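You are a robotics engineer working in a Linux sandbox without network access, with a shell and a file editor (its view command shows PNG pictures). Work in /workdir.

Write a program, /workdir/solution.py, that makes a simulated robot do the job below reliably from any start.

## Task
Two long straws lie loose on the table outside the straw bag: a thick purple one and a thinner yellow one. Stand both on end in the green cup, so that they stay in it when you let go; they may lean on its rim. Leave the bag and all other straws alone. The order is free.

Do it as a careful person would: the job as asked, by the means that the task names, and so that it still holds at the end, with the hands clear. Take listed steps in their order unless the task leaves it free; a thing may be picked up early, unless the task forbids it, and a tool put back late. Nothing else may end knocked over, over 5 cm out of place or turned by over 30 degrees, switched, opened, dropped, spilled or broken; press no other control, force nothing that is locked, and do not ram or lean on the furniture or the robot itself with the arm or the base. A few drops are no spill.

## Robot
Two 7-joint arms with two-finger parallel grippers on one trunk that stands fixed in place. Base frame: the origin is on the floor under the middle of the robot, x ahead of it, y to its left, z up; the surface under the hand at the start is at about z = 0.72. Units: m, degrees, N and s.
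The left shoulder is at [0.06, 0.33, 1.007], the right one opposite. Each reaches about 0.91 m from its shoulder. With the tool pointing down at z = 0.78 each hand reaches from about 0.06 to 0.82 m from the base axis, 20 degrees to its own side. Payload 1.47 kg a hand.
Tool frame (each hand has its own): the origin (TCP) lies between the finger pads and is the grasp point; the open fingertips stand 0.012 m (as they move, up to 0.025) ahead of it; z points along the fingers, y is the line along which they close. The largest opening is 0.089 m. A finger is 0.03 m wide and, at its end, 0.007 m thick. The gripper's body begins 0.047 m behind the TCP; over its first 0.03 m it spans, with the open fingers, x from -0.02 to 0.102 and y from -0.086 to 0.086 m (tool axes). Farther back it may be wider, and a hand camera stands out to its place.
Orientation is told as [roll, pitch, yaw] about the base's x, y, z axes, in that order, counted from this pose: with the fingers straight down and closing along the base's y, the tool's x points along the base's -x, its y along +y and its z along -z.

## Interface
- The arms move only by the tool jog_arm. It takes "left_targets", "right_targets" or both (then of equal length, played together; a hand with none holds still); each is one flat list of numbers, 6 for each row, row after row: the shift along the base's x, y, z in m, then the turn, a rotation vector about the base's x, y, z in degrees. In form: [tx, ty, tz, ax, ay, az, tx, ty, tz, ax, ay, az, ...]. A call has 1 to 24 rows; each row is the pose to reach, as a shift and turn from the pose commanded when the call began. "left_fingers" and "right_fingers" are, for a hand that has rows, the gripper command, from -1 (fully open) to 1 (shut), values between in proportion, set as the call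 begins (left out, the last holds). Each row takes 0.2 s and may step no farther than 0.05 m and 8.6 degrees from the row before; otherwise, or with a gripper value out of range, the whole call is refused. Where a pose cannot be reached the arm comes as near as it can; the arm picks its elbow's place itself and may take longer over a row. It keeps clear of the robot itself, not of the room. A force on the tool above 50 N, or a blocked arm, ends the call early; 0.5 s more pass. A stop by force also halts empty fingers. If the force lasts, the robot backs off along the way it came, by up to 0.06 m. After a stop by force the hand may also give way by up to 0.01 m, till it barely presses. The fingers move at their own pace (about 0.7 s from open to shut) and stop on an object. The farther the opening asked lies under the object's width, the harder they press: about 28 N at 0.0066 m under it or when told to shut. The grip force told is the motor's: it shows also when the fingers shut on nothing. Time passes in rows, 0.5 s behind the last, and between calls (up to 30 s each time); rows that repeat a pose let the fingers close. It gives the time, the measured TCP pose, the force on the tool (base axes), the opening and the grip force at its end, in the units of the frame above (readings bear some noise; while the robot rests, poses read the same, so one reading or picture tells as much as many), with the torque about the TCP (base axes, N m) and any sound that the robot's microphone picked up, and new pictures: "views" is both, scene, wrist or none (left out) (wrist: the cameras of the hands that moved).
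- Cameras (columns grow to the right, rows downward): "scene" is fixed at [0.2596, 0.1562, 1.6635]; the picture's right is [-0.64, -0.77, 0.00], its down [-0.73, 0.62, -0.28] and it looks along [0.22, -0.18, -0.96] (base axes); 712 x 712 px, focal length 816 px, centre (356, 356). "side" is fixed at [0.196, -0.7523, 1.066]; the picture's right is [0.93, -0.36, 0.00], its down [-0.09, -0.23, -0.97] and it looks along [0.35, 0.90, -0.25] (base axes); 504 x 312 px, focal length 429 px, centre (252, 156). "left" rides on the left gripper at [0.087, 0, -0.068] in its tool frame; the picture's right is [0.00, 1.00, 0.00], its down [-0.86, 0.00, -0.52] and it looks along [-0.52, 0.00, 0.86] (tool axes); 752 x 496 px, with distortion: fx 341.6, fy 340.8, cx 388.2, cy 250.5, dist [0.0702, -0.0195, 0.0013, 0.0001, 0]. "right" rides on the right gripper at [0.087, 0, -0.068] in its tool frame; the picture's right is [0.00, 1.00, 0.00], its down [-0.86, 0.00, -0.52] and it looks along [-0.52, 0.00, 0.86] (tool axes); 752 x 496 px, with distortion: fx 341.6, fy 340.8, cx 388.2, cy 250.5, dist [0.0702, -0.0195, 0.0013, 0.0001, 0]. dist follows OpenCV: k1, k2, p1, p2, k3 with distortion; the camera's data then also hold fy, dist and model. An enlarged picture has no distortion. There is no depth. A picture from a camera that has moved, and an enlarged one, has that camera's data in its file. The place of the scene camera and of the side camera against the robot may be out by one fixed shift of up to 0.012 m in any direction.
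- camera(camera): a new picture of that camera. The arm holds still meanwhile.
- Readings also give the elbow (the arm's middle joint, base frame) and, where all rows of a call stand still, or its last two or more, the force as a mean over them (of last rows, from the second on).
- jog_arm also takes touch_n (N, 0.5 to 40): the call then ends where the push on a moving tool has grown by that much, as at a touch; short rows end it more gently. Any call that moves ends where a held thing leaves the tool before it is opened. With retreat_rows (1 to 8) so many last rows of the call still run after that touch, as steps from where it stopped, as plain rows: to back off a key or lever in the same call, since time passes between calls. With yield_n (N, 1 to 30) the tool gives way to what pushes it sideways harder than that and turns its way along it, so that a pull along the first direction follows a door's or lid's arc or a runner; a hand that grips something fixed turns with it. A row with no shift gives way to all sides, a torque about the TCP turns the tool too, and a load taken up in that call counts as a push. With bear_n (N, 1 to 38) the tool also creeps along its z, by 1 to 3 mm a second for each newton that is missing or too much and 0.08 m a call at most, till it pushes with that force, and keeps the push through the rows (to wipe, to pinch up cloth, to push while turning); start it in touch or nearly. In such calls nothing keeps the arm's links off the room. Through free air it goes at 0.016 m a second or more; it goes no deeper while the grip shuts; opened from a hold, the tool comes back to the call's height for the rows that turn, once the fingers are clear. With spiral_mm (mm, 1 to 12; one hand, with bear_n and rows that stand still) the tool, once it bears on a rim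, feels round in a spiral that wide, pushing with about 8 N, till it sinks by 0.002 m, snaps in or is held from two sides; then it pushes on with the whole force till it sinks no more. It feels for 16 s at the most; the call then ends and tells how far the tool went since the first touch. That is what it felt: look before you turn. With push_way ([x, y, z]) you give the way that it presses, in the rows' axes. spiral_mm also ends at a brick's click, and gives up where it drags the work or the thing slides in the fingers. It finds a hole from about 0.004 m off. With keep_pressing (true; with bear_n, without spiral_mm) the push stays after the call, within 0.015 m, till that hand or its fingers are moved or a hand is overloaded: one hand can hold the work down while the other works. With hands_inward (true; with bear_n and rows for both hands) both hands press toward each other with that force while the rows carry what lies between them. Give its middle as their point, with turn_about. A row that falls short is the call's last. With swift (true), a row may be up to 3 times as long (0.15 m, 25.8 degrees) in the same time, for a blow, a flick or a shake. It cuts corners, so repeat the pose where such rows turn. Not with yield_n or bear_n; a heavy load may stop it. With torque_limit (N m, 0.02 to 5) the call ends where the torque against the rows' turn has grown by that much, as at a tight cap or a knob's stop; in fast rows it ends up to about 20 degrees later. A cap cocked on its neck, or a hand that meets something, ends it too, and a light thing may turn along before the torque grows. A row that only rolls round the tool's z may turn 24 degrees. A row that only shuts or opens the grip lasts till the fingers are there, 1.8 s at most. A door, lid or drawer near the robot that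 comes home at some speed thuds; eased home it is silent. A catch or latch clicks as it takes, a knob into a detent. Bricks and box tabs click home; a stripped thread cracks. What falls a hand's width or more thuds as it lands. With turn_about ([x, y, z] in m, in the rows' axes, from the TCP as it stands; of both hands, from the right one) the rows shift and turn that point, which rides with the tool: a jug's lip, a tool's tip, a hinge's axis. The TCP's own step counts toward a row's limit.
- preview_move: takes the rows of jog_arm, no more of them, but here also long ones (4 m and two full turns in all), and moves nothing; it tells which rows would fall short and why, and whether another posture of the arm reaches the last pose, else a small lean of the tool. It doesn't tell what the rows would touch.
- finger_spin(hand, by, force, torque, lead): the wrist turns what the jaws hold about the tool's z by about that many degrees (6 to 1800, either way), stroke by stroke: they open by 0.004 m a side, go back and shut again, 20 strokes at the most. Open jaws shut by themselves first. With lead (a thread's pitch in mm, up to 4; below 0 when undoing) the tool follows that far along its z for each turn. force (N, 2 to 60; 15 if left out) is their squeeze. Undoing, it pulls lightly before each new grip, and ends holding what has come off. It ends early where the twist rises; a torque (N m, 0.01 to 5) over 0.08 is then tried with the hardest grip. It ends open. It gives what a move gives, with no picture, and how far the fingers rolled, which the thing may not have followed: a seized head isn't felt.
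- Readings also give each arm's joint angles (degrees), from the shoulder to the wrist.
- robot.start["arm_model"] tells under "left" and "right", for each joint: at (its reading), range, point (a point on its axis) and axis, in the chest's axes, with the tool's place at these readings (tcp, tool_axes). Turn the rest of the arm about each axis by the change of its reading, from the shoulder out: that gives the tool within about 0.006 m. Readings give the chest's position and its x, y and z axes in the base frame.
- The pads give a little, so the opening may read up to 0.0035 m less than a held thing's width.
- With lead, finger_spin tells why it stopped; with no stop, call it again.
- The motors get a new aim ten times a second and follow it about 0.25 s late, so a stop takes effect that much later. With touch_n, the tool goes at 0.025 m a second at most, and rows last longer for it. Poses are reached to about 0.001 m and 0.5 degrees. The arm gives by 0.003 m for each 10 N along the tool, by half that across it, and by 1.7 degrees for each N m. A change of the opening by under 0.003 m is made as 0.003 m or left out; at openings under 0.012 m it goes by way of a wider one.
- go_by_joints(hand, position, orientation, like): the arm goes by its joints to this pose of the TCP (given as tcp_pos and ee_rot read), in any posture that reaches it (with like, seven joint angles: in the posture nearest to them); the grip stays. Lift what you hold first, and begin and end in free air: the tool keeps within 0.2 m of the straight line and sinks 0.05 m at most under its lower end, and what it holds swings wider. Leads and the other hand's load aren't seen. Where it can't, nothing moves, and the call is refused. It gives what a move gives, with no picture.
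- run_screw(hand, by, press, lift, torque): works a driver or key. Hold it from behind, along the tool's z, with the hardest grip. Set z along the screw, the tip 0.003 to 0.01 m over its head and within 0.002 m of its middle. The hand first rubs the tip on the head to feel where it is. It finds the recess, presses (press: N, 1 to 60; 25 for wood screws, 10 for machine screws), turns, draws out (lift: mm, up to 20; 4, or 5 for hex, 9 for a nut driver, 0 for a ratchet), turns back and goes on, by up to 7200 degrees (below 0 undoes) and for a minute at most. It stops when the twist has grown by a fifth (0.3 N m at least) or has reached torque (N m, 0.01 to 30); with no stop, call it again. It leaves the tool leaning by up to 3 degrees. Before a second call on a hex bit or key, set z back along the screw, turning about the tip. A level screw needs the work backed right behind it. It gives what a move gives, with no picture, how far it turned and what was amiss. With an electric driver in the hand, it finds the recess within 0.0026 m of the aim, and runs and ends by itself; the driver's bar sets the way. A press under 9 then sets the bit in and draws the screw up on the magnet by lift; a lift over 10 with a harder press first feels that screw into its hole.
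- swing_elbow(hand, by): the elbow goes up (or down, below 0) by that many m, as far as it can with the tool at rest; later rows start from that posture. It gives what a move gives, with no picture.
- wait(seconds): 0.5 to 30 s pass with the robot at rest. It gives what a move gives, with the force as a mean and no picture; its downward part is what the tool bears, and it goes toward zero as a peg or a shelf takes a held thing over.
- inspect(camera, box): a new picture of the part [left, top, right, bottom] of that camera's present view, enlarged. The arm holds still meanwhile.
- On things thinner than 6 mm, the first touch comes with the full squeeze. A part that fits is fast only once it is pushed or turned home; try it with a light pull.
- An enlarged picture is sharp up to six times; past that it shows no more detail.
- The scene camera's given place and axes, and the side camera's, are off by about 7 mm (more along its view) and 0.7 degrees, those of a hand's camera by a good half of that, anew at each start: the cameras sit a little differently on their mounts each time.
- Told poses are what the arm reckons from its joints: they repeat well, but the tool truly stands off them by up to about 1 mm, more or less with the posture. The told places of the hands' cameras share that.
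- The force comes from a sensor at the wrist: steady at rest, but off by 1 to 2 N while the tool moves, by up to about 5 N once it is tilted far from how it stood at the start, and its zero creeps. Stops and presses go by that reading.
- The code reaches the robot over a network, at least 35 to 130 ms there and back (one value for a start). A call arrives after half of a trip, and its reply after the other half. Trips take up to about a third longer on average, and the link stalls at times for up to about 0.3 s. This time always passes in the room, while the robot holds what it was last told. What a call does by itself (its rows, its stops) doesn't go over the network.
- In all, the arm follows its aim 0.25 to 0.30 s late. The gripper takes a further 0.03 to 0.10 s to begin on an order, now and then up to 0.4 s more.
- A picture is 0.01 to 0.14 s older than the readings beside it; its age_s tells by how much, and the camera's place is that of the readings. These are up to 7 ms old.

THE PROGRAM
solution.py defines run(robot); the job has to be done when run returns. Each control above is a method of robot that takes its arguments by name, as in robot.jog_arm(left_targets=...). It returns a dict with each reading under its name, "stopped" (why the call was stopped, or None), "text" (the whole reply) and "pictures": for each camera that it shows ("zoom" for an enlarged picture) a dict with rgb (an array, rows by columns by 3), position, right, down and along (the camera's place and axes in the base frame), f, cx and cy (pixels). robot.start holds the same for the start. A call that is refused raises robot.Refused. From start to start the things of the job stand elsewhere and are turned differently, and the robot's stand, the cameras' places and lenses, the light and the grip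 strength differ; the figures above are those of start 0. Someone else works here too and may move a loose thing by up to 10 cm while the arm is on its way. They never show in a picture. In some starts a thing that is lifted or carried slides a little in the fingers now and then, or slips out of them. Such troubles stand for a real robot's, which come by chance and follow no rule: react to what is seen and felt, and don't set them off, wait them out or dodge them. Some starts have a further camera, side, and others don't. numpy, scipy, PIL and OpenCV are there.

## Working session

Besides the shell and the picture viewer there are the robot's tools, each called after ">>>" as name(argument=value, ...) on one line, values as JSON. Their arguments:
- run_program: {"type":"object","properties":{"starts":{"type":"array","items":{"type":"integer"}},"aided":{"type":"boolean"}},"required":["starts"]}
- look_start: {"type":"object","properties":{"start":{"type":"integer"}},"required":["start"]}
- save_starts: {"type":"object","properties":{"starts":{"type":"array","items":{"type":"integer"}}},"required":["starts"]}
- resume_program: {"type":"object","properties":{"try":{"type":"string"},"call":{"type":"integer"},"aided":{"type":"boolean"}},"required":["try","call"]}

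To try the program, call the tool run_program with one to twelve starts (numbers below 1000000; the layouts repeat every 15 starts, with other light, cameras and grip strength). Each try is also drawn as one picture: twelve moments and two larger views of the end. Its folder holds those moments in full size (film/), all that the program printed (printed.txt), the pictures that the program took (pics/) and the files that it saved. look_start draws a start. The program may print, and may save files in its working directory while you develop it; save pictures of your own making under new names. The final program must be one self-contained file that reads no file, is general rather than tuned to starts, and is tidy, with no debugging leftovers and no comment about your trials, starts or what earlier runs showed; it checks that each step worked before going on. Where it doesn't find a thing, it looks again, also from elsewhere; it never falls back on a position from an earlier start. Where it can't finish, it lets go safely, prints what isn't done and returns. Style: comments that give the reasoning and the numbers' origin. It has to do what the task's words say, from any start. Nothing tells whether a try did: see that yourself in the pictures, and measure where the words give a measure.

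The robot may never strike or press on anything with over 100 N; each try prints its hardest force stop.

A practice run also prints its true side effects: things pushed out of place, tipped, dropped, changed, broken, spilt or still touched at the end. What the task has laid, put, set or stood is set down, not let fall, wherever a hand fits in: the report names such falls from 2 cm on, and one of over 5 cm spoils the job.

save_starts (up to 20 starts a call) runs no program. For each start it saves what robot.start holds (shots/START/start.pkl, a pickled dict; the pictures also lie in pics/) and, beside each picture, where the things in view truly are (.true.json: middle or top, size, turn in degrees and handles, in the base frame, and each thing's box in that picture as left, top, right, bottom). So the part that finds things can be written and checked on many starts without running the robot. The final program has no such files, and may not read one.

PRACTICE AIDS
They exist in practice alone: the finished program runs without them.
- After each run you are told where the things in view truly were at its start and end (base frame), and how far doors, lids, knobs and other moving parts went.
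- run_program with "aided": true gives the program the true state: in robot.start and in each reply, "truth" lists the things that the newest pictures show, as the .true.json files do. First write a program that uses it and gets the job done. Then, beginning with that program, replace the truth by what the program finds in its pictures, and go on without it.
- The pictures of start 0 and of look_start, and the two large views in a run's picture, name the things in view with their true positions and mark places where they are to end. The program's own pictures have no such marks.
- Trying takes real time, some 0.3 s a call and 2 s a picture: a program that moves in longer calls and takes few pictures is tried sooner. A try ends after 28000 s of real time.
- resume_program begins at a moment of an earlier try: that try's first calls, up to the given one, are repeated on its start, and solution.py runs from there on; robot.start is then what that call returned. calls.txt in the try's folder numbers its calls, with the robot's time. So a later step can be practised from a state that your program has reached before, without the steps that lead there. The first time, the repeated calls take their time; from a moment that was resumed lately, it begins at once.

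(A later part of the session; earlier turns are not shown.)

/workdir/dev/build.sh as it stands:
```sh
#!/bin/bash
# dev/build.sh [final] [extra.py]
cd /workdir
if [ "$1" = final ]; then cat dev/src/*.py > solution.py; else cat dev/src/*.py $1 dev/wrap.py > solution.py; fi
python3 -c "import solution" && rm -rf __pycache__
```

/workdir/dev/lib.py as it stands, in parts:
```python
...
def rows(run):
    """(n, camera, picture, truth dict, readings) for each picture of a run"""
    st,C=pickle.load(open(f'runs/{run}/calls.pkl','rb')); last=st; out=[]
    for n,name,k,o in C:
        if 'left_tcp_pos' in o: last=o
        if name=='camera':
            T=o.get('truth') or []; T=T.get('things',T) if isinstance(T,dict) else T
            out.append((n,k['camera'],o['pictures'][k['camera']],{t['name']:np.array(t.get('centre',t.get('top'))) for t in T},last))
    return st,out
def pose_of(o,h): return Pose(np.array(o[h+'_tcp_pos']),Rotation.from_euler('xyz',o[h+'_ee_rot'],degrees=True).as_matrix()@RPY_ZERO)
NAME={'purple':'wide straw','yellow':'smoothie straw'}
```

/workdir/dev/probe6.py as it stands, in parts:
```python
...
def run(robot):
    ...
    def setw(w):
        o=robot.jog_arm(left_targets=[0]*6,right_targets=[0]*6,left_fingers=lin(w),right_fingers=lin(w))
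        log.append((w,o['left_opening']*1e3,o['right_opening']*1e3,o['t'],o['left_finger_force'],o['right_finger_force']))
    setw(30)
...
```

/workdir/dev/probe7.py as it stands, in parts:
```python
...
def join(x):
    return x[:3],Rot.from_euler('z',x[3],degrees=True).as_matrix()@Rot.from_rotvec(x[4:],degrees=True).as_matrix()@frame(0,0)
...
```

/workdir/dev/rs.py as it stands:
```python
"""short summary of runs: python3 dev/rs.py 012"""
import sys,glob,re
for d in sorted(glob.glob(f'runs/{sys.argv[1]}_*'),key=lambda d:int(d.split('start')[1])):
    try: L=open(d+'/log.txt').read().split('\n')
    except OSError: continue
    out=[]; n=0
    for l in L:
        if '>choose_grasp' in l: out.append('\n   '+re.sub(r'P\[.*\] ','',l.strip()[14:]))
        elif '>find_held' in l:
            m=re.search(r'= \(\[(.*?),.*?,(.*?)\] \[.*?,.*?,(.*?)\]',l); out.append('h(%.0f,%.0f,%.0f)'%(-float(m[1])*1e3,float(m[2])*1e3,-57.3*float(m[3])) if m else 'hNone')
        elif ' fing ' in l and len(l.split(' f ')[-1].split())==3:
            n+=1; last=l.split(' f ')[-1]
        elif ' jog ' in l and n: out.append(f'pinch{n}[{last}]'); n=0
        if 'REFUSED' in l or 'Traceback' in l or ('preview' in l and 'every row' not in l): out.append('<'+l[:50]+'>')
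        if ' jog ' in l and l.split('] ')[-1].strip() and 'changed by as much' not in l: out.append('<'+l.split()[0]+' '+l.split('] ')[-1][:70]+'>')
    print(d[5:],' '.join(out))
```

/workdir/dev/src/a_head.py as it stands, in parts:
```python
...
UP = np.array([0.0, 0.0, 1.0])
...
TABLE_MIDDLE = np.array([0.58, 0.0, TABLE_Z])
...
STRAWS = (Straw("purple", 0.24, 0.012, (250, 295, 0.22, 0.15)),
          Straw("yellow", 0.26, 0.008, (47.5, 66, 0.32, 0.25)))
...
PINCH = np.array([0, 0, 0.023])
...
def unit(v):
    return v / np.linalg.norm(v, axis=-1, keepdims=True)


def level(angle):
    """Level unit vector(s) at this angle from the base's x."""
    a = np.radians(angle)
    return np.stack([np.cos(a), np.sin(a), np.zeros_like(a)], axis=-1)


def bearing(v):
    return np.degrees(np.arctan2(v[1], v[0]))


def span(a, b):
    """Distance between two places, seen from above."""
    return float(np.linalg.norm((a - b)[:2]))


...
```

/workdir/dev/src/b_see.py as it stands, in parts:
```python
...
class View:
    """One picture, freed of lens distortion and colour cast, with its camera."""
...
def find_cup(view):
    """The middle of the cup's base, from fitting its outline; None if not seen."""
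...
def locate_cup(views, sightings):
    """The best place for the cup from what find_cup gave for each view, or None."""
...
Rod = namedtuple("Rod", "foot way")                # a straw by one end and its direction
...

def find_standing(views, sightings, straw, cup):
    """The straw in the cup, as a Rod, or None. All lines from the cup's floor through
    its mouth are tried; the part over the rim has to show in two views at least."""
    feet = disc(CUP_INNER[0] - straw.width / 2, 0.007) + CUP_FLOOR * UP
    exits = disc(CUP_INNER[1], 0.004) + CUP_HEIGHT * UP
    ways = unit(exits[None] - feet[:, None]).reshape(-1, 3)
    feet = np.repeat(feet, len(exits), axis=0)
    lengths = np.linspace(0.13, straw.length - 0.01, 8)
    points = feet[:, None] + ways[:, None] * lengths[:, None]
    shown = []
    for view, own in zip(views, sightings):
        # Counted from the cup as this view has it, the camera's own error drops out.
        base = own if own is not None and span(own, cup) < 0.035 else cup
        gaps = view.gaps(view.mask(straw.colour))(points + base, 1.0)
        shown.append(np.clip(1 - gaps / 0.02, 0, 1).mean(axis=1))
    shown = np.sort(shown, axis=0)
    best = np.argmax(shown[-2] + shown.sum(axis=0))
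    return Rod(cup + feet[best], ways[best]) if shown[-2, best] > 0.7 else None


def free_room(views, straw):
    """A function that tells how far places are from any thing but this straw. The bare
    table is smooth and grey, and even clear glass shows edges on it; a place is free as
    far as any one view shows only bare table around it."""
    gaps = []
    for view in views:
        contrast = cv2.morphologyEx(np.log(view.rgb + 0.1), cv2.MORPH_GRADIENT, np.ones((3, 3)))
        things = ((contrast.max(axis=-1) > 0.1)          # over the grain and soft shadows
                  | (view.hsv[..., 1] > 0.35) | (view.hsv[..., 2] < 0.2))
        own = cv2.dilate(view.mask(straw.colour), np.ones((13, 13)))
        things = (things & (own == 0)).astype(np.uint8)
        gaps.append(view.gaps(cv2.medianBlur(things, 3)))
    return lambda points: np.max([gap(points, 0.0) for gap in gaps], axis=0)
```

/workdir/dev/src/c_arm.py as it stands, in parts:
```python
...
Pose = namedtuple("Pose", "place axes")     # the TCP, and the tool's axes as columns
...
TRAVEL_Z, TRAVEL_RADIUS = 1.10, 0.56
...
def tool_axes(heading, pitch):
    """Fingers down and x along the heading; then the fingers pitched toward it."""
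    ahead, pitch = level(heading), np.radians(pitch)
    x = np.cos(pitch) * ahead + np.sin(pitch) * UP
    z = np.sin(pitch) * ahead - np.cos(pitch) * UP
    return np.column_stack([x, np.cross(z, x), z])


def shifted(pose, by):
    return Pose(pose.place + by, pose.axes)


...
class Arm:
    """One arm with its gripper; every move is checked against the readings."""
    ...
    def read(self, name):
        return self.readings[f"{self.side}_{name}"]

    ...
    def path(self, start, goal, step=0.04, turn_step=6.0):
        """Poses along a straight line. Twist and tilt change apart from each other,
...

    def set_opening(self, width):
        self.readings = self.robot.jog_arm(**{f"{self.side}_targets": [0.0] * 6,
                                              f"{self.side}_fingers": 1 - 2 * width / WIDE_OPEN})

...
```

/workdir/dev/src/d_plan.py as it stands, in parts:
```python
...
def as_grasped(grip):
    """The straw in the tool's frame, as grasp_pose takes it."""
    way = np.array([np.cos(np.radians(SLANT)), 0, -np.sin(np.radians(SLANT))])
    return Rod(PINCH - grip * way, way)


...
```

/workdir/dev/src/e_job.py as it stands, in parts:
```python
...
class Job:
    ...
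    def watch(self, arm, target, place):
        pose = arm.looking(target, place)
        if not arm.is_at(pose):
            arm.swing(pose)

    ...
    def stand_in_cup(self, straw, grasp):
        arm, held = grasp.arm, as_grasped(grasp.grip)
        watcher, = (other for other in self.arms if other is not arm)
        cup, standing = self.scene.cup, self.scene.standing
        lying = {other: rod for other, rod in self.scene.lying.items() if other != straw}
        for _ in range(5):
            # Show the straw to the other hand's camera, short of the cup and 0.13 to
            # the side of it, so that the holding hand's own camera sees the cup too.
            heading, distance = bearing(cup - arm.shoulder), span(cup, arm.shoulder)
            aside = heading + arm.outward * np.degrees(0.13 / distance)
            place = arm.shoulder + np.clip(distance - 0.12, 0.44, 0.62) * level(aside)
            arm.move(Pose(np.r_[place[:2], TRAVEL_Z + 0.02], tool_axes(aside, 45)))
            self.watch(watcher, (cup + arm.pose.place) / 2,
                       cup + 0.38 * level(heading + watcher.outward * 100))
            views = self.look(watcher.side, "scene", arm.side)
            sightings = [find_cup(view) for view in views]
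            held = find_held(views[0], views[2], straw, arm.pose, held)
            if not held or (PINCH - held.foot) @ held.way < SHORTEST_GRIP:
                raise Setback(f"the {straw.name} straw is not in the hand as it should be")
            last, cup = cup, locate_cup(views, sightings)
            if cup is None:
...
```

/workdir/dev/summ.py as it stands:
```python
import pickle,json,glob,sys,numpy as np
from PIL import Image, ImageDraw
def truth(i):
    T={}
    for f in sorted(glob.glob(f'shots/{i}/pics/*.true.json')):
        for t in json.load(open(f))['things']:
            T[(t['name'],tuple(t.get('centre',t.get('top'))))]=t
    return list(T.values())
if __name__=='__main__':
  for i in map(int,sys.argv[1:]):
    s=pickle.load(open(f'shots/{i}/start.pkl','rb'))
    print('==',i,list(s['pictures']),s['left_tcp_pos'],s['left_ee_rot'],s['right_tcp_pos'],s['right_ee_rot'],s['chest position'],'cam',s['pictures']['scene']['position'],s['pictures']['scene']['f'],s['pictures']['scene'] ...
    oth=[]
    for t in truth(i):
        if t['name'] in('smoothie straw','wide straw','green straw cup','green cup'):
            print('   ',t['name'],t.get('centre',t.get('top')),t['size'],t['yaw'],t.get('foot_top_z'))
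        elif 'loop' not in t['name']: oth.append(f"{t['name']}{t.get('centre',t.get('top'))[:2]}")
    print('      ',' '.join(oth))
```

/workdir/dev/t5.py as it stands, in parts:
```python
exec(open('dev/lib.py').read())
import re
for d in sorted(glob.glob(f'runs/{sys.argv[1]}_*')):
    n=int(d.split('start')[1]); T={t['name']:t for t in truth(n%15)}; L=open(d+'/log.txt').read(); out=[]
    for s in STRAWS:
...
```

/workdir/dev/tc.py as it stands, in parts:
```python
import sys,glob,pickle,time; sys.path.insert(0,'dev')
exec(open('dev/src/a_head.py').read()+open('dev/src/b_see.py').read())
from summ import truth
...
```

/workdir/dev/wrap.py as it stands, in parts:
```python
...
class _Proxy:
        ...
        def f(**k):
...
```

View /workdir/runs/013_start2011/film.png

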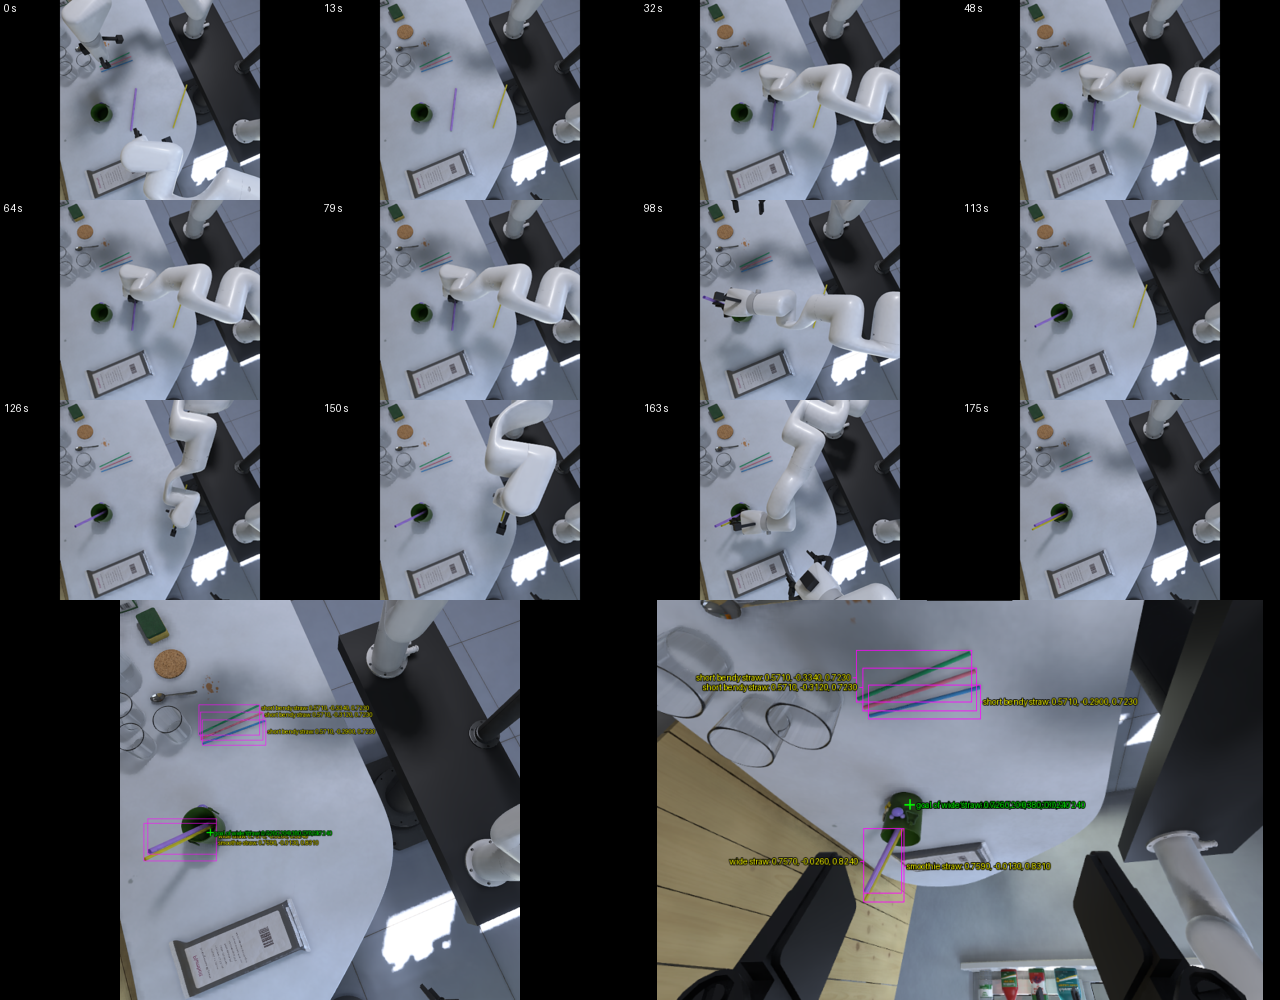

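```bash
cd /workdir; cat > dev/t6.py <<'E'
exec(open('dev/lib.py').read())
import re,inspect
src=open('dev/src/b_see.py').read(); f=src[src.index('def find_standing'):src.index('def free_room')]
exec(f.replace("return Rod(cup + feet[best], ways[best]) if shown[-2, best] > 0.7 else None","return shown[:,best]"))
neg=[]
for d in sorted(glob.glob(f'runs/{sys.argv[1]}_*')):
    r=d[5:]; st,R=rows(r); out=[]; L=open(d+'/log.txt').read()
    if R[0][3]:
        g=[]
        for i,(n,c,p,T,o) in enumerate(R):
            for h in ('left','right'):
                if c==h and (o[h+'_opening']<0.02 or o[h+'_tcp_pos'][2]<0.78):
                    P=pose_of(o,h); q=min(((T[k]-P.place)@P.axes-PINCH for k in NAME.values() if k in T),key=np.linalg.norm); g.append(('|' if o[h+'_opening']>0.02 else '')+str(round(q@as_grasped(0).way*1e3)))
        out.append(' '.join(g[:12]))
    done=0
    for i,(n,c,p,T,o) in enumerate(R):
        if c=='scene' and o['left_opening']>0.08 and o['right_opening']>0.08:
            V=[View(x[2]) for x in R[i:i+3]]; S=[find_cup(v) for v in V]; cup=locate_cup(V,S)
            for s in STRAWS:
                sh=find_standing(V,S,s,cup)
                if sh[1]>0.45 and sh[1]<0.85: out.append(f'{s.name[0]}#{n}{sh.round(2)}')
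                elif sh[1]<=0.45: neg.append(sh[1])
    print(r[9:],*out)
print('neg max',max(neg))
E
python3 dev/t6.py '01[23]' | cut -c1-200
```

```text
1000 |-39 -35 -35 |-29 -21 -21
1001 |-43 -39 -39
1002 |-42 -37 -37 |-26 -25 -25 -25 -26 -25 -26 -25 |-31
1003 |-38 -41 -42 |-26 -22 -22
1004 |-34 -26 -24 |-33 -30 -30
1005 |-40 -40 -40 |-26 -12 -12
1006 |-40 -35 -35 -35 |-35 -34 -35
1007 |-37 -37 -39 |-32 -26 -25 y#145[0.49 0.81 0.99]
1008 |-46 -39 -39 |-30 -25 -24 p#62[0.   0.52 0.98] p#120[0.   0.55 0.92]
1009 |-34 -46 -46 -45 |-29 -22 -21
2000 y#165[0.12 0.65 0.99]
2001
2002
2003
2004 p#64[0.04 0.5  1.  ] p#112[0.02 0.5  1.  ]
2006
2007
2011
neg max 0.420954631642652
```

```bash
cd /workdir; cat > dev/sub.py <<'E'
def sub(f,pairs):
    f='/workdir/dev/src/'+f; s=open(f).read()
    for a,b in pairs:
        if isinstance(a,tuple): i=s.index(a[0]); a=s[i:s.index(a[1],i)]
        assert a in s,a
        s=s.replace(a,b)
    open(f,'w').write(s)
E
python3 - <<'E'
import sys; sys.path.insert(0,'dev')
from sub import sub
sub('e_job.py',[(('''            # Show the straw to the other''','''            self.watch(watcher'''),'''            # Show the straw to the other hand's camera: over the free middle of the table,
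            # short of the cup and 0.13 to its side, where the hand doesn't hide it.
            heading, distance = bearing(cup - arm.shoulder), span(cup, arm.shoulder)
            ways = level(heading + np.degrees(0.13 / distance) * np.array([-1, 1]))
            place = min(arm.shoulder + np.clip(distance - 0.12, 0.44, 0.62) * ways,
                        key=lambda place: span(place, TABLE_MIDDLE))
            arm.move(Pose(np.r_[place[:2], TRAVEL_Z + 0.03],
                          tool_axes(bearing(place - arm.shoulder), 45)))
''')])
E
cat > dev/fault.py <<'E'


# ======================= DEV ONLY: fault injection =======================
_FAULTS=FAULTLIST
_run0=run
def run(robot):
    key=int(round(robot.start['pictures']['scene']['position'][0]*1e4))
    mode=_FAULTS[key%len(_FAULTS)]; which=STRAWS[key//len(_FAULTS)%2]; print('FAULT',mode,which.name)
    job=Job(robot); st={'n':0,'done':False}
    G=globals()
    if isinstance(mode,int):   # drop after the mode-th move with the straw in hand
        mv=Arm.move
        def move(arm,*a,**k):
            mv(arm,*a,**k)
            if job.carried and job.carried[0]==which and not st['done']:
                st['n']+=1
                if st['n']==mode: st['done']=True; arm.set_opening(0.02); robot.wait(seconds=1.0); arm.set_opening(which.width)
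        Arm.move=move
    elif mode=='straw':
        ll=G['locate_lying']
        def f(v,s):
            r=ll(v,s)
            if s==which and not st['done'] and r: st['done']=True; r=Rod(r.foot+0.08*level(key*1.0),r.way)
            return r
        G['locate_lying']=f
    elif mode=='cup':
        fc=G['find_cup']
        def f(v):
            r=fc(v)
            if job.carried and job.carried[0]==which and st['n']<3:
                st['n']+=1
                if r is not None: r=r+0.07*level(key*1.0)
            return r
        G['find_cup']=f
    elif mode=='slide':
        tt=Job.touch_table
        def f(self,arm,pose):
            if not self.carried:
                ax=Rotation.from_rotvec(pose.axes[:,1]*(8 if key%3 else -10),degrees=True).as_matrix()@pose.axes
                pose=Pose(pose.place+0.03*unit(pose.axes[:,0]*[1,1,0])*(1 if key%5<3 else -0.6),ax); arm.move(shifted(pose,0.02*UP))
            tt(self,arm,pose)
        Job.touch_table=f
    elif mode=='relay':
        rc=G['reach_at_cup']; pk=Job.pick
        def pick(self,s,g):
            pk(self,s,g); st['n']=int(s==which and not st['done']); st['done']|=s==which
        def f(*a):
            if st['n']: st['n']=0; return -1
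            return rc(*a)
        Job.pick=pick; G['reach_at_cup']=f
    job.run()
E
sed 's/FAULTLIST/[1,2,3,4,5]/' dev/fault.py > dev/f.py; dev/build.sh dev/f.py
```

```text
(no output)
```

>>> run_program(starts=[500010,500011,500012,500013,500014,500015,500016,500017], aided=true)

```text
start 500010: the program ran to its end; ended at 218 s after 183 calls; force stops 0; side effects: none; picture: runs/014_start500010/film.png
truly, at the start (base frame, m): smoothie straw middle [0.446, 0.154, 0.724], turned -140.0 degrees; green cup top [0.618, 0.101, 0.724], turned -89.0 degrees; wide straw middle [0.594, -0.171, 0.726], turned 34.0 degrees; near loop of the green cup middle [0.583, 0.133, 0.793], turned to 0.0 degrees (shut 0.0, open 160.0); green straw cup middle [0.626, 0.102, 0.772], turned -89.0 degrees; far loop of the green cup middle [0.653, 0.069, 0.793], turned to 0.0 degrees (shut 0.0, open 160.0); short bendy straw middle [0.508, -0.34, 0.723], turned 0.0 degrees; short bendy straw middle [0.508, -0.362, 0.723], turned 3.0 degrees; short bendy straw middle [0.508, -0.384, 0.723], turned 6.0 degrees; straw bag middle [0.754, 0.232, 0.731]; tumbler middle [0.658, -0.4, 0.766], turned -90.0 degrees
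truly, at the end (base frame, m): smoothie straw middle [0.596, 0.136, 0.832], turned -43.0 degrees; green cup top [0.618, 0.101, 0.724], turned -89.0 degrees; wide straw middle [0.648, 0.084, 0.824], turned -28.0 degrees; short bendy straw middle [0.508, -0.384, 0.723], turned 6.0 degrees; short bendy straw middle [0.508, -0.362, 0.723], turned 3.0 degrees; short bendy straw middle [0.508, -0.34, 0.723], turned 0.0 degrees; tumbler middle [0.658, -0.4, 0.766], turned -90.0 degrees; teaspoon middle [0.638, -0.52, 0.727], turned -10.0 degrees
truly, parts that move: near loop of the green cup turns from 0 (shut) to 160 (open) degrees: 0 at the start, 0 to 0 on the way, 0 at the end; far loop of the green cup turns from 0 (shut) to 160 (open) degrees: 0 at the start, 0 to 0 on the way, 0 at the end
FAULT 3 yellow
Setback: the yellow straw is not in the hand as it should be
Done: both straws stand in the cup.

start 500011: the program ran to its end; ended at 129 s after 110 calls; force stops 0; side effects: none; picture: runs/014_start500011/film.png
truly, at the start (base frame, m): smoothie straw middle [0.319, 0.071, 0.724], turned 49.0 degrees; green cup top [0.726, -0.038, 0.724], turned 173.0 degrees; wide straw middle [0.569, -0.01, 0.726], turned 63.0 degrees; short bendy straw middle [0.571, -0.29, 0.723], turned 0.0 degrees; short bendy straw middle [0.571, -0.312, 0.723], turned 3.0 degrees; short bendy straw middle [0.571, -0.334, 0.723], turned 6.0 degrees; far loop of the green cup middle [0.689, -0.068, 0.793], turned to 0.0 degrees (shut 0.0, open 160.0); straw bag middle [0.754, 0.282, 0.731]; green straw cup middle [0.726, -0.046, 0.772], turned 173.0 degrees; tumbler middle [0.721, -0.35, 0.766], turned -90.0 degrees; near loop of the green cup middle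 [0.763, -0.008, 0.793], turned to 0.0 degrees (shut 0.0, open 160.0)
truly, at the end (base frame, m): smoothie straw middle [0.718, 0.002, 0.832], turned 89.0 degrees; green cup top [0.726, -0.038, 0.724], turned 173.0 degrees; wide straw middle [0.758, -0.049, 0.825], turned 153.0 degrees; short bendy straw middle [0.571, -0.334, 0.723], turned 6.0 degrees; short bendy straw middle [0.571, -0.312, 0.723], turned 3.0 degrees; short bendy straw middle [0.571, -0.29, 0.723], turned 0.0 degrees
truly, parts that move: far loop of the green cup turns from 0 (shut) to 160 (open) degrees: 0 at the start, 0 to 0 on the way, 0 at the end; near loop of the green cup turns from 0 (shut) to 160 (open) degrees: 0 at the start, 0 to 0 on the way, 0 at the end
FAULT 5 purple
Setback: the purple straw has slipped out
Done: both straws stand in the cup.

start 500012: the program ran to its end; ended at 204 s after 167 calls; force stops 0; side effects: none; picture: runs/014_start500012/film.png
truly, at the start (base frame, m): smoothie straw middle [0.35, 0.093, 0.724], turned -165.0 degrees; green cup top [0.8, -0.084, 0.724], turned -132.0 degrees; wide straw middle [0.6, -0.103, 0.726], turned 52.0 degrees; straw bag middle [0.754, 0.282, 0.731]; short bendy straw middle [0.571, -0.29, 0.723], turned 0.0 degrees; short bendy straw middle [0.571, -0.312, 0.723], turned 3.0 degrees; short bendy straw middle [0.571, -0.334, 0.723], turned 6.0 degrees; near loop of the green cup middle [0.796, -0.037, 0.793], turned to 0.0 degrees (shut 0.0, open 160.0); far loop of the green cup middle [0.804, -0.131, 0.793], turned to 0.0 degrees (shut 0.0, open 160.0); tumbler middle [0.721, -0.35, 0.766], turned -90.0 degrees
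truly, at the end (base frame, m): smoothie straw middle [0.759, -0.084, 0.831], turned 13.0 degrees; green cup top [0.8, -0.084, 0.724], turned -132.0 degrees; wide straw middle [0.828, -0.066, 0.824], turned -143.0 degrees; short bendy straw middle [0.571, -0.334, 0.723], turned 6.0 degrees; short bendy straw middle [0.571, -0.312, 0.723], turned 3.0 degrees; short bendy straw middle [0.571, -0.29, 0.723], turned 0.0 degrees
truly, parts that move: near loop of the green cup turns from 0 (shut) to 160 (open) degrees: 0 at the start, 0 to 0 on the way, 0 at the end; far loop of the green cup turns from 0 (shut) to 160 (open) degrees: 0 at the start, 0 to 0 on the way, 0 at the end
FAULT 3 purple
Setback: the purple straw is not in the hand as it should be
Done: both straws stand in the cup.

start 500013: the program ran to its end; ended at 238 s after 184 calls; force stops 0; side effects: none; picture: runs/014_start500013/film.png
truly, at the start (base frame, m): smoothie straw middle [0.421, 0.115, 0.724], turned 44.0 degrees; green cup top [0.897, 0.072, 0.724], turned -6.0 degrees; wide straw middle [0.67, -0.001, 0.726], turned -24.0 degrees; short bendy straw middle [0.62, -0.259, 0.723], turned 0.0 degrees; short bendy straw middle [0.62, -0.281, 0.723], turned 3.0 degrees; short bendy straw middle [0.62, -0.303, 0.723], turned 6.0 degrees; straw bag middle [0.754, 0.282, 0.731]; tumbler middle [0.77, -0.319, 0.766], turned -90.0 degrees; teaspoon middle [0.75, -0.439, 0.727], turned -10.0 degrees
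truly, at the end (base frame, m): smoothie straw middle [0.879, 0.033, 0.845], turned -133.0 degrees; green cup top [0.897, 0.072, 0.724], turned -6.0 degrees; wide straw middle [0.92, 0.097, 0.824], turned 48.0 degrees; short bendy straw middle [0.62, -0.303, 0.723], turned 6.0 degrees; short bendy straw middle [0.62, -0.281, 0.723], turned 3.0 degrees
truly, parts that move: near loop of the green cup turns from 0 (shut) to 160 (open) degrees: 0 at the start, 0 to 0 on the way, 0 at the end; far loop of the green cup turns from 0 (shut) to 160 (open) degrees: 0 at the start, 0 to 0 on the way, 0 at the end
FAULT 4 purple
Setback: the purple straw has slipped out
Done: both straws stand in the cup.

start 500014: the program ran to its end; ended at 227 s after 181 calls; force stops 0; side effects: none; picture: runs/014_start500014/film.png
truly, at the start (base frame, m): smoothie straw middle [0.382, 0.026, 0.724], turned 67.0 degrees; green cup top [0.741, -0.114, 0.724], turned -177.0 degrees; wide straw middle [0.628, 0.006, 0.726], turned -175.0 degrees; short bendy straw middle [0.527, -0.34, 0.723], turned 0.0 degrees; short bendy straw middle [0.527, -0.362, 0.723], turned 3.0 degrees; short bendy straw middle [0.527, -0.384, 0.723], turned 6.0 degrees; straw bag middle [0.704, 0.232, 0.731]; far loop of the green cup middle [0.71, -0.15, 0.793], turned to 0.0 degrees (shut 0.0, open 160.0); tumbler middle [0.677, -0.4, 0.766], turned -90.0 degrees
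truly, at the end (base frame, m): smoothie straw middle [0.739, -0.156, 0.832], turned -79.0 degrees; green cup top [0.741, -0.114, 0.724], turned -177.0 degrees; wide straw middle [0.773, -0.101, 0.824], turned 32.0 degrees; short bendy straw middle [0.527, -0.384, 0.723], turned 6.0 degrees; short bendy straw middle [0.527, -0.362, 0.723], turned 3.0 degrees; short bendy straw middle [0.527, -0.34, 0.723], turned 0.0 degrees; tumbler middle [0.677, -0.4, 0.766], turned -90.0 degrees; teaspoon middle [0.657, -0.52, 0.727], turned -10.0 degrees
truly, parts that move: far loop of the green cup turns from 0 (shut) to 160 (open) degrees: 0 at the start, 0 to 0 on the way, 0 at the end; near loop of the green cup turns from 0 (shut) to 160 (open) degrees: 0 at the start, 0 to 0 on the way, 0 at the end
FAULT 4 yellow
Setback: the yellow straw has slipped out
Done: both straws stand in the cup.

start 500015: the program ran to its end; ended at 149 s after 118 calls; force stops 0; side effects: none; picture: runs/014_start500015/film.png
truly, at the start (base frame, m): smoothie straw middle [0.346, 0.065, 0.724], turned -124.0 degrees; green cup top [0.837, 0.067, 0.724], turned 86.0 degrees; wide straw middle [0.609, -0.087, 0.726], turned 70.0 degrees; straw bag middle [0.754, 0.282, 0.731]; short bendy straw middle [0.492, -0.29, 0.723], turned 0.0 degrees; far loop of the green cup middle [0.805, 0.102, 0.793], turned to 0.0 degrees (shut 0.0, open 160.0); short bendy straw middle [0.492, -0.312, 0.723], turned 3.0 degrees; short bendy straw middle [0.492, -0.334, 0.723], turned 6.0 degrees; green straw cup middle [0.829, 0.066, 0.772], turned 86.0 degrees; tumbler middle [0.642, -0.35, 0.766], turned -90.0 degrees; near loop of the green cup middle [0.869, 0.032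, 0.793], turned to 0.0 degrees (shut 0.0, open 160.0); tumbler middle [0.752, -0.34, 0.766], turned -90.0 degrees
truly, at the end (base frame, m): smoothie straw middle [0.82, 0.029, 0.831], turned 75.0 degrees; green cup top [0.837, 0.067, 0.724], turned 86.0 degrees; wide straw middle [0.87, 0.077, 0.825], turned 29.0 degrees; short bendy straw middle [0.492, -0.334, 0.723], turned 6.0 degrees; short bendy straw middle [0.492, -0.312, 0.723], turned 3.0 degrees; short bendy straw middle [0.492, -0.29, 0.723], turned 0.0 degrees; tumbler middle [0.642, -0.35, 0.766], turned -90.0 degrees; teaspoon middle [0.622, -0.47, 0.727], turned -10.0 degrees; coaster middle [0.602, -0.58, 0.723], turned -90.0 degrees; water jug middle [0.742, -0.6, 0.825], turned -110.0 degrees
truly, parts that move: far loop of the green cup turns from 0 (shut) to 160 (open) degrees: 0 at the start, 0 to 0 on the way, 0 at the end; near loop of the green cup turns from 0 (shut) to 160 (open) degrees: 0 at the start, 0 to 0 on the way, 0 at the end
FAULT 5 purple
Setback: the purple straw has slipped out
Done: both straws stand in the cup.

start 500016: the program ran to its end; ended at 1480 s after 1344 calls; force stops 0; side effects: straw was dropped, not set down; picture: runs/014_start500016/film.png
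truly, at the start (base frame, m): smoothie straw middle [0.488, 0.082, 0.724], turned 61.0 degrees; green cup top [0.783, -0.245, 0.724], turned -151.0 degrees; wide straw middle [0.547, -0.277, 0.726], turned 143.0 degrees; straw bag middle [0.754, 0.182, 0.731]; short bendy straw middle [0.62, -0.52, 0.723], turned 0.0 degrees; far loop of the green cup middle [0.771, -0.291, 0.793], turned to 0.0 degrees (shut 0.0, open 160.0); short bendy straw middle [0.62, -0.542, 0.723], turned 3.0 degrees; short bendy straw middle [0.62, -0.564, 0.723], turned 6.0 degrees; near loop of the green cup middle [0.795, -0.199, 0.793], turned to 0.0 degrees (shut 0.0, open 160.0); green straw cup middle [0.787, -0.251, 0.772], turned -151.0 degrees
truly, at the end (base frame, m): smoothie straw middle [0.488, 0.082, 0.724], turned 61.0 degrees; green cup top [0.783, -0.245, 0.724], turned -151.0 degrees; wide straw middle [0.546, -0.279, 0.726], turned 143.0 degrees; short bendy straw middle [0.62, -0.52, 0.723], turned 0.0 degrees; short bendy straw middle [0.62, -0.542, 0.723], turned 3.0 degrees; short bendy straw middle [0.62, -0.564, 0.723], turned 6.0 degrees
truly, parts that move: far loop of the green cup turns from 0 (shut) to 160 (open) degrees: 0 at the start, 0 to 0 on the way, 0 at the end; near loop of the green cup turns from 0 (shut) to 160 (open) degrees: 0 at the start, 0 to 0 on the way, 0 at the end
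FAULT 2 purple
Setback: the fingers did not get hold of the purple straw
Setback: the fingers did not get hold of the purple straw
Setback: the fingers did not get hold of the purple straw
Setback: the fingers did not get hold of the purple straw
Setback: the fingers did not get hold of the purple straw
Setback: the fingers did not get hold of the purple straw
Setback: the fingers did not get hold of the purple straw
Setback: the purple straw is not in the hand as it should be
Not done: not seen standing in the cup: purple and yellow straw.

start 500017: the program ran to its end; ended at 328 s after 282 calls; force stops 0; side effects: none; picture: runs/014_start500017/film.png
truly, at the start (base frame, m): smoothie straw middle [0.382, -0.083, 0.724], turned 117.0 degrees; green cup top [0.81, -0.089, 0.724], turned -171.0 degrees; wide straw middle [0.569, -0.162, 0.726], turned -150.0 degrees; straw bag middle [0.704, 0.282, 0.731]; short bendy straw middle [0.57, -0.412, 0.723], turned 0.0 degrees; short bendy straw middle [0.57, -0.434, 0.723], turned 3.0 degrees; short bendy straw middle [0.57, -0.456, 0.723], turned 6.0 degrees; near loop of the green cup middle [0.837, -0.05, 0.793], turned to 0.0 degrees (shut 0.0, open 160.0); far loop of the green cup middle [0.783, -0.128, 0.793], turned to 0.0 degrees (shut 0.0, open 160.0); green straw cup middle [0.812, -0.096, 0.772], turned -171.0 degrees; tumbler middle [0.72, -0.472, 0.766], turned -90.0 degrees
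truly, at the end (base frame, m): smoothie straw middle [0.819, -0.115, 0.84], turned 88.0 degrees; green cup top [0.81, -0.089, 0.724], turned -171.0 degrees; wide straw middle [0.825, -0.12, 0.825], turned 127.0 degrees; short bendy straw middle [0.57, -0.434, 0.723], turned 3.0 degrees; short bendy straw middle [0.57, -0.456, 0.723], turned 6.0 degrees; short bendy straw middle [0.57, -0.412, 0.723], turned 0.0 degrees; tumbler middle [0.72, -0.472, 0.766], turned -90.0 degrees
truly, parts that move: near loop of the green cup turns from 0 (shut) to 160 (open) degrees: 0 at the start, 0 to 0 on the way, 0 at the end; far loop of the green cup turns from 0 (shut) to 160 (open) degrees: 0 at the start, 0 to 0 on the way, 0 at the end
FAULT 4 purple
Setback: the purple straw has slipped out
Done: both straws stand in the cup.
```

```bash
cd /workdir; grep ' fing ' runs/014_start500016/log.txt | awk 'NF>=8{printf "%s%s/%.1f ", $4,$5,($(NF)+$(NF-1)+$(NF-2))/3; n++; if(n%40==0) print "\n"}' | head -c 2600; echo; grep ' fing ' runs/014_start500016/log.txt | sed -n '30,44p' | cut -c1-70; grep -v 'fing \|find_lying\|find_cup' runs/014_start500013/log.txt | tail -26 | cut -c1-150 | sed 's/smoo/Y/; s/wide/P/; s/gree/C/; s/, /,/g' | grep -i 'held\|top\|standing\|camera scene'; ls runs/014_start500013/pics | tail -8
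```

```text
12.6:12.7/0.1 12.5:13.7/0.1 12.4:12.3/0.0 12.3:12.3/0.1 12.2:12.3/0.0 12.1:12.3/0.1 12.1:12.3/0.0 12.1:12.3/0.0 12.1:12.3/0.1 12.1:12.3/0.0 12.1:12.3/0.1 12.1:12.3/0.1 12.1:12.3/0.0 12.1:12.3/0.1 12.1:12.3/0.0 12.1:12.3/0.0 12.1:12.3/0.1 12.1:12.3/0.0 12.1:12.3/0.0 12.1:12.3/0.1 12.1:12.3/0.1 12.1:12.3/0.1 12.1:12.3/0.1 12.1:12.3/0.1 12.1:12.3/0.1 12.1:12.3/0.1 12.1:12.3/0.0 12.1:12.3/0.1 12.1:12.3/0.1 12.1:12.3/0.1 12.1:12.3/0.1 12.1:12.3/0.1 12.1:12.3/0.1 12.1:12.3/0.1 12.1:12.3/0.1 12.1:12.3/0.1 12.1:12.3/0.0 12.1:12.3/0.1 12.1:12.3/0.0 12.1:12.3/0.1 

12.6:12.7/0.0 12.5:12.7/0.1 12.4:12.7/0.1 12.3:12.7/0.1 12.2:12.0/0.5 12.1:12.0/0.8 12.1:12.0/0.6 12.1:12.3/0.2 12.1:12.3/0.2 12.1:12.3/0.1 12.1:12.3/0.2 12.1:12.3/0.1 12.1:12.3/0.1 12.1:12.3/0.1 12.1:12.3/0.1 12.1:12.3/0.0 12.1:12.3/0.0 12.1:12.3/0.1 12.1:12.3/0.1 12.1:12.3/0.1 12.1:12.3/0.0 12.1:12.3/0.1 12.1:12.3/0.0 12.1:12.3/0.0 12.1:12.3/0.0 12.1:12.3/0.1 12.1:12.3/0.0 12.1:12.3/0.1 12.1:12.3/0.1 12.1:12.3/0.0 12.1:12.3/0.1 12.1:12.3/0.0 12.1:12.3/0.0 12.1:12.3/0.0 12.1:12.3/0.1 12.1:12.3/0.0 12.1:12.3/0.1 12.1:12.3/0.1 12.1:12.3/0.0 12.1:12.3/0.0 

12.6:12.3/0.1 12.5:12.3/0.0 12.4:12.3/0.0 12.3:12.3/0.1 12.2:12.3/0.1 12.1:12.3/0.0 12.1:12.3/0.0 12.1:12.3/0.1 12.1:12.3/0.0 12.1:12.3/0.0 12.1:12.3/0.1 12.1:12.3/0.1 12.1:12.3/0.1 12.1:12.3/0.1 12.1:12.3/0.1 12.1:12.3/0.0 12.1:12.3/0.1 12.1:12.3/0.1 12.1:12.3/0.1 12.1:12.3/0.0 12.1:12.3/0.0 12.1:12.3/0.0 12.1:12.3/0.1 12.1:12.3/0.0 12.1:12.3/0.0 12.1:12.3/0.0 12.1:12.3/0.0 12.1:12.3/0.1 12.1:12.3/0.1 12.1:12.3/0.0 12.1:12.3/0.1 12.1:12.3/0.1 12.1:12.3/0.0 12.1:12.3/0.1 12.1:12.3/0.1 12.1:12.3/0.1 12.1:12.3/0.0 12.1:12.3/0.1 12.1:12.3/0.0 12.1:12.3/0.0 

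12.6:12.3/0.2 12.5:12.3/0.0 12.4:12.3/0.0 12.3:12.3/0.1 12.2:12.3/0.1 12.1:12.3/0.0 12.1:12.3/0.0 12.1:12.3/0.1 12.1:12.3/0.1 12.1:12.3/0.1 12.1:12.3/0.1 12.1:12.3/0.0 12.1:12.3/0.0 12.1:12.3/0.1 12.1:12.3/0.0 12.1:12.3/0.1 12.1:12.3/0.1 12.1:12.3/0.1 12.1:12.3/0.0 12.1:12.3/0.1 12.1:12.3/0.1 12.1:12.3/0.0 12.1:12.3/0.0 12.1:12.3/0.1 12.1:12.3/0.0 12.1:12.3/0.1 12.1:12.3/0.0 12.1:12.3/0.1 12.1:12.3/0.1 12.1:12.3/0.1 12.1:12.3/0.0 12.1:12.3/0.1 12.1:12.3/0.0 12.1:12.3/0.0 12.1:12.3/0.0 12.1:12.3/0.1 12.1:12.3/0.0 12.1:12.3/0.0 12.1:12.3/0.1 12.1:12.3/0.0 

12.6:12.3/0.1 12.5:12.3/0.0 12.4:12.3/0.1 12.3:12.3/0.0 12.2:12.3/0.0 12.1:12.3/0.1 12.1:12.3/0.0 12.1:12.3/0.0 12.1:12.3/0.0 12.1:12.3/0.1 12.1:12.3/0.1 12.1:12.3/0.0 12.1:12.3/0.0 12.1:12.3/0.1 12.1:12.3/0.0 12.1:12.3/0.1 12.1:12.3/0.0 12.1:12.3/0.1 12.1:12.3/0.0 12.1:12.3/0.1 12.1:12.3/0.1 12.1:12.3/0.0 12.1:12.3/0.1 12.1:12.3/0.1 12.1:12.3/0.1 12
75 fing right 12.1: 12.3  f 0.0 0.0 0.0
78 fing right 20.2: 20.4  f 0.0
79 fing right 12.1: 12.3  f 0.0 0.1 0.0
82 fing right 22.5: 22.4  f 0.0
83 fing right 12.1: 12.3  f 0.1 0.1 0.1
86 fing right 17.8: 17.5  f 0.1
87 fing right 12.1: 12.3  f 0.1 0.0 0.0
90 fing right 20.1: 20.4  f 0.0
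91 fing right 12.1: 12.3  f 0.0 0.0 0.1
94 fing right 22.4: 22.4  f 0.0
95 fing right 12.1: 12.3  f 0.0 0.2 0.0
98 fing right 17.7: 17.5  f 0.1
99 fing right 12.1: 12.3  f 0.1 0.0 0.1
102 fing right 20.0: 20.4  f 0.1
103 fing right 12.1: 12.3  f 0.1 0.0 0.2
167 camera scene TRUE Y[0.885,0.04,0.848] C[0.897,0.072,0.724] P[0.92,0.097,0.824]
  >find_top(left#168 yellow) = 0.078
  >find_held(right#166 left#168 yellow) = ([-0.177,-0.,0.067] [0.971,0.,-0.24])
176 camera scene TRUE Y[0.879,0.033,0.845] C[0.897,0.072,0.724] P[0.92,0.097,0.824]
  >find_standing(purple) = ([0.874,0.063,0.724] [0.375,0.383,0.844])
  >find_standing(yellow) = None
  >find_standing(purple) = ([0.882,0.057,0.724] [0.349,0.409,0.843])
  >find_standing(yellow) = ([0.908,0.083,0.724] [-0.238,-0.322,0.916])
203_left.json
203_left.png
204_right.json
204_right.png
207_left.json
207_left.png
208_right.json
208_right.png
```

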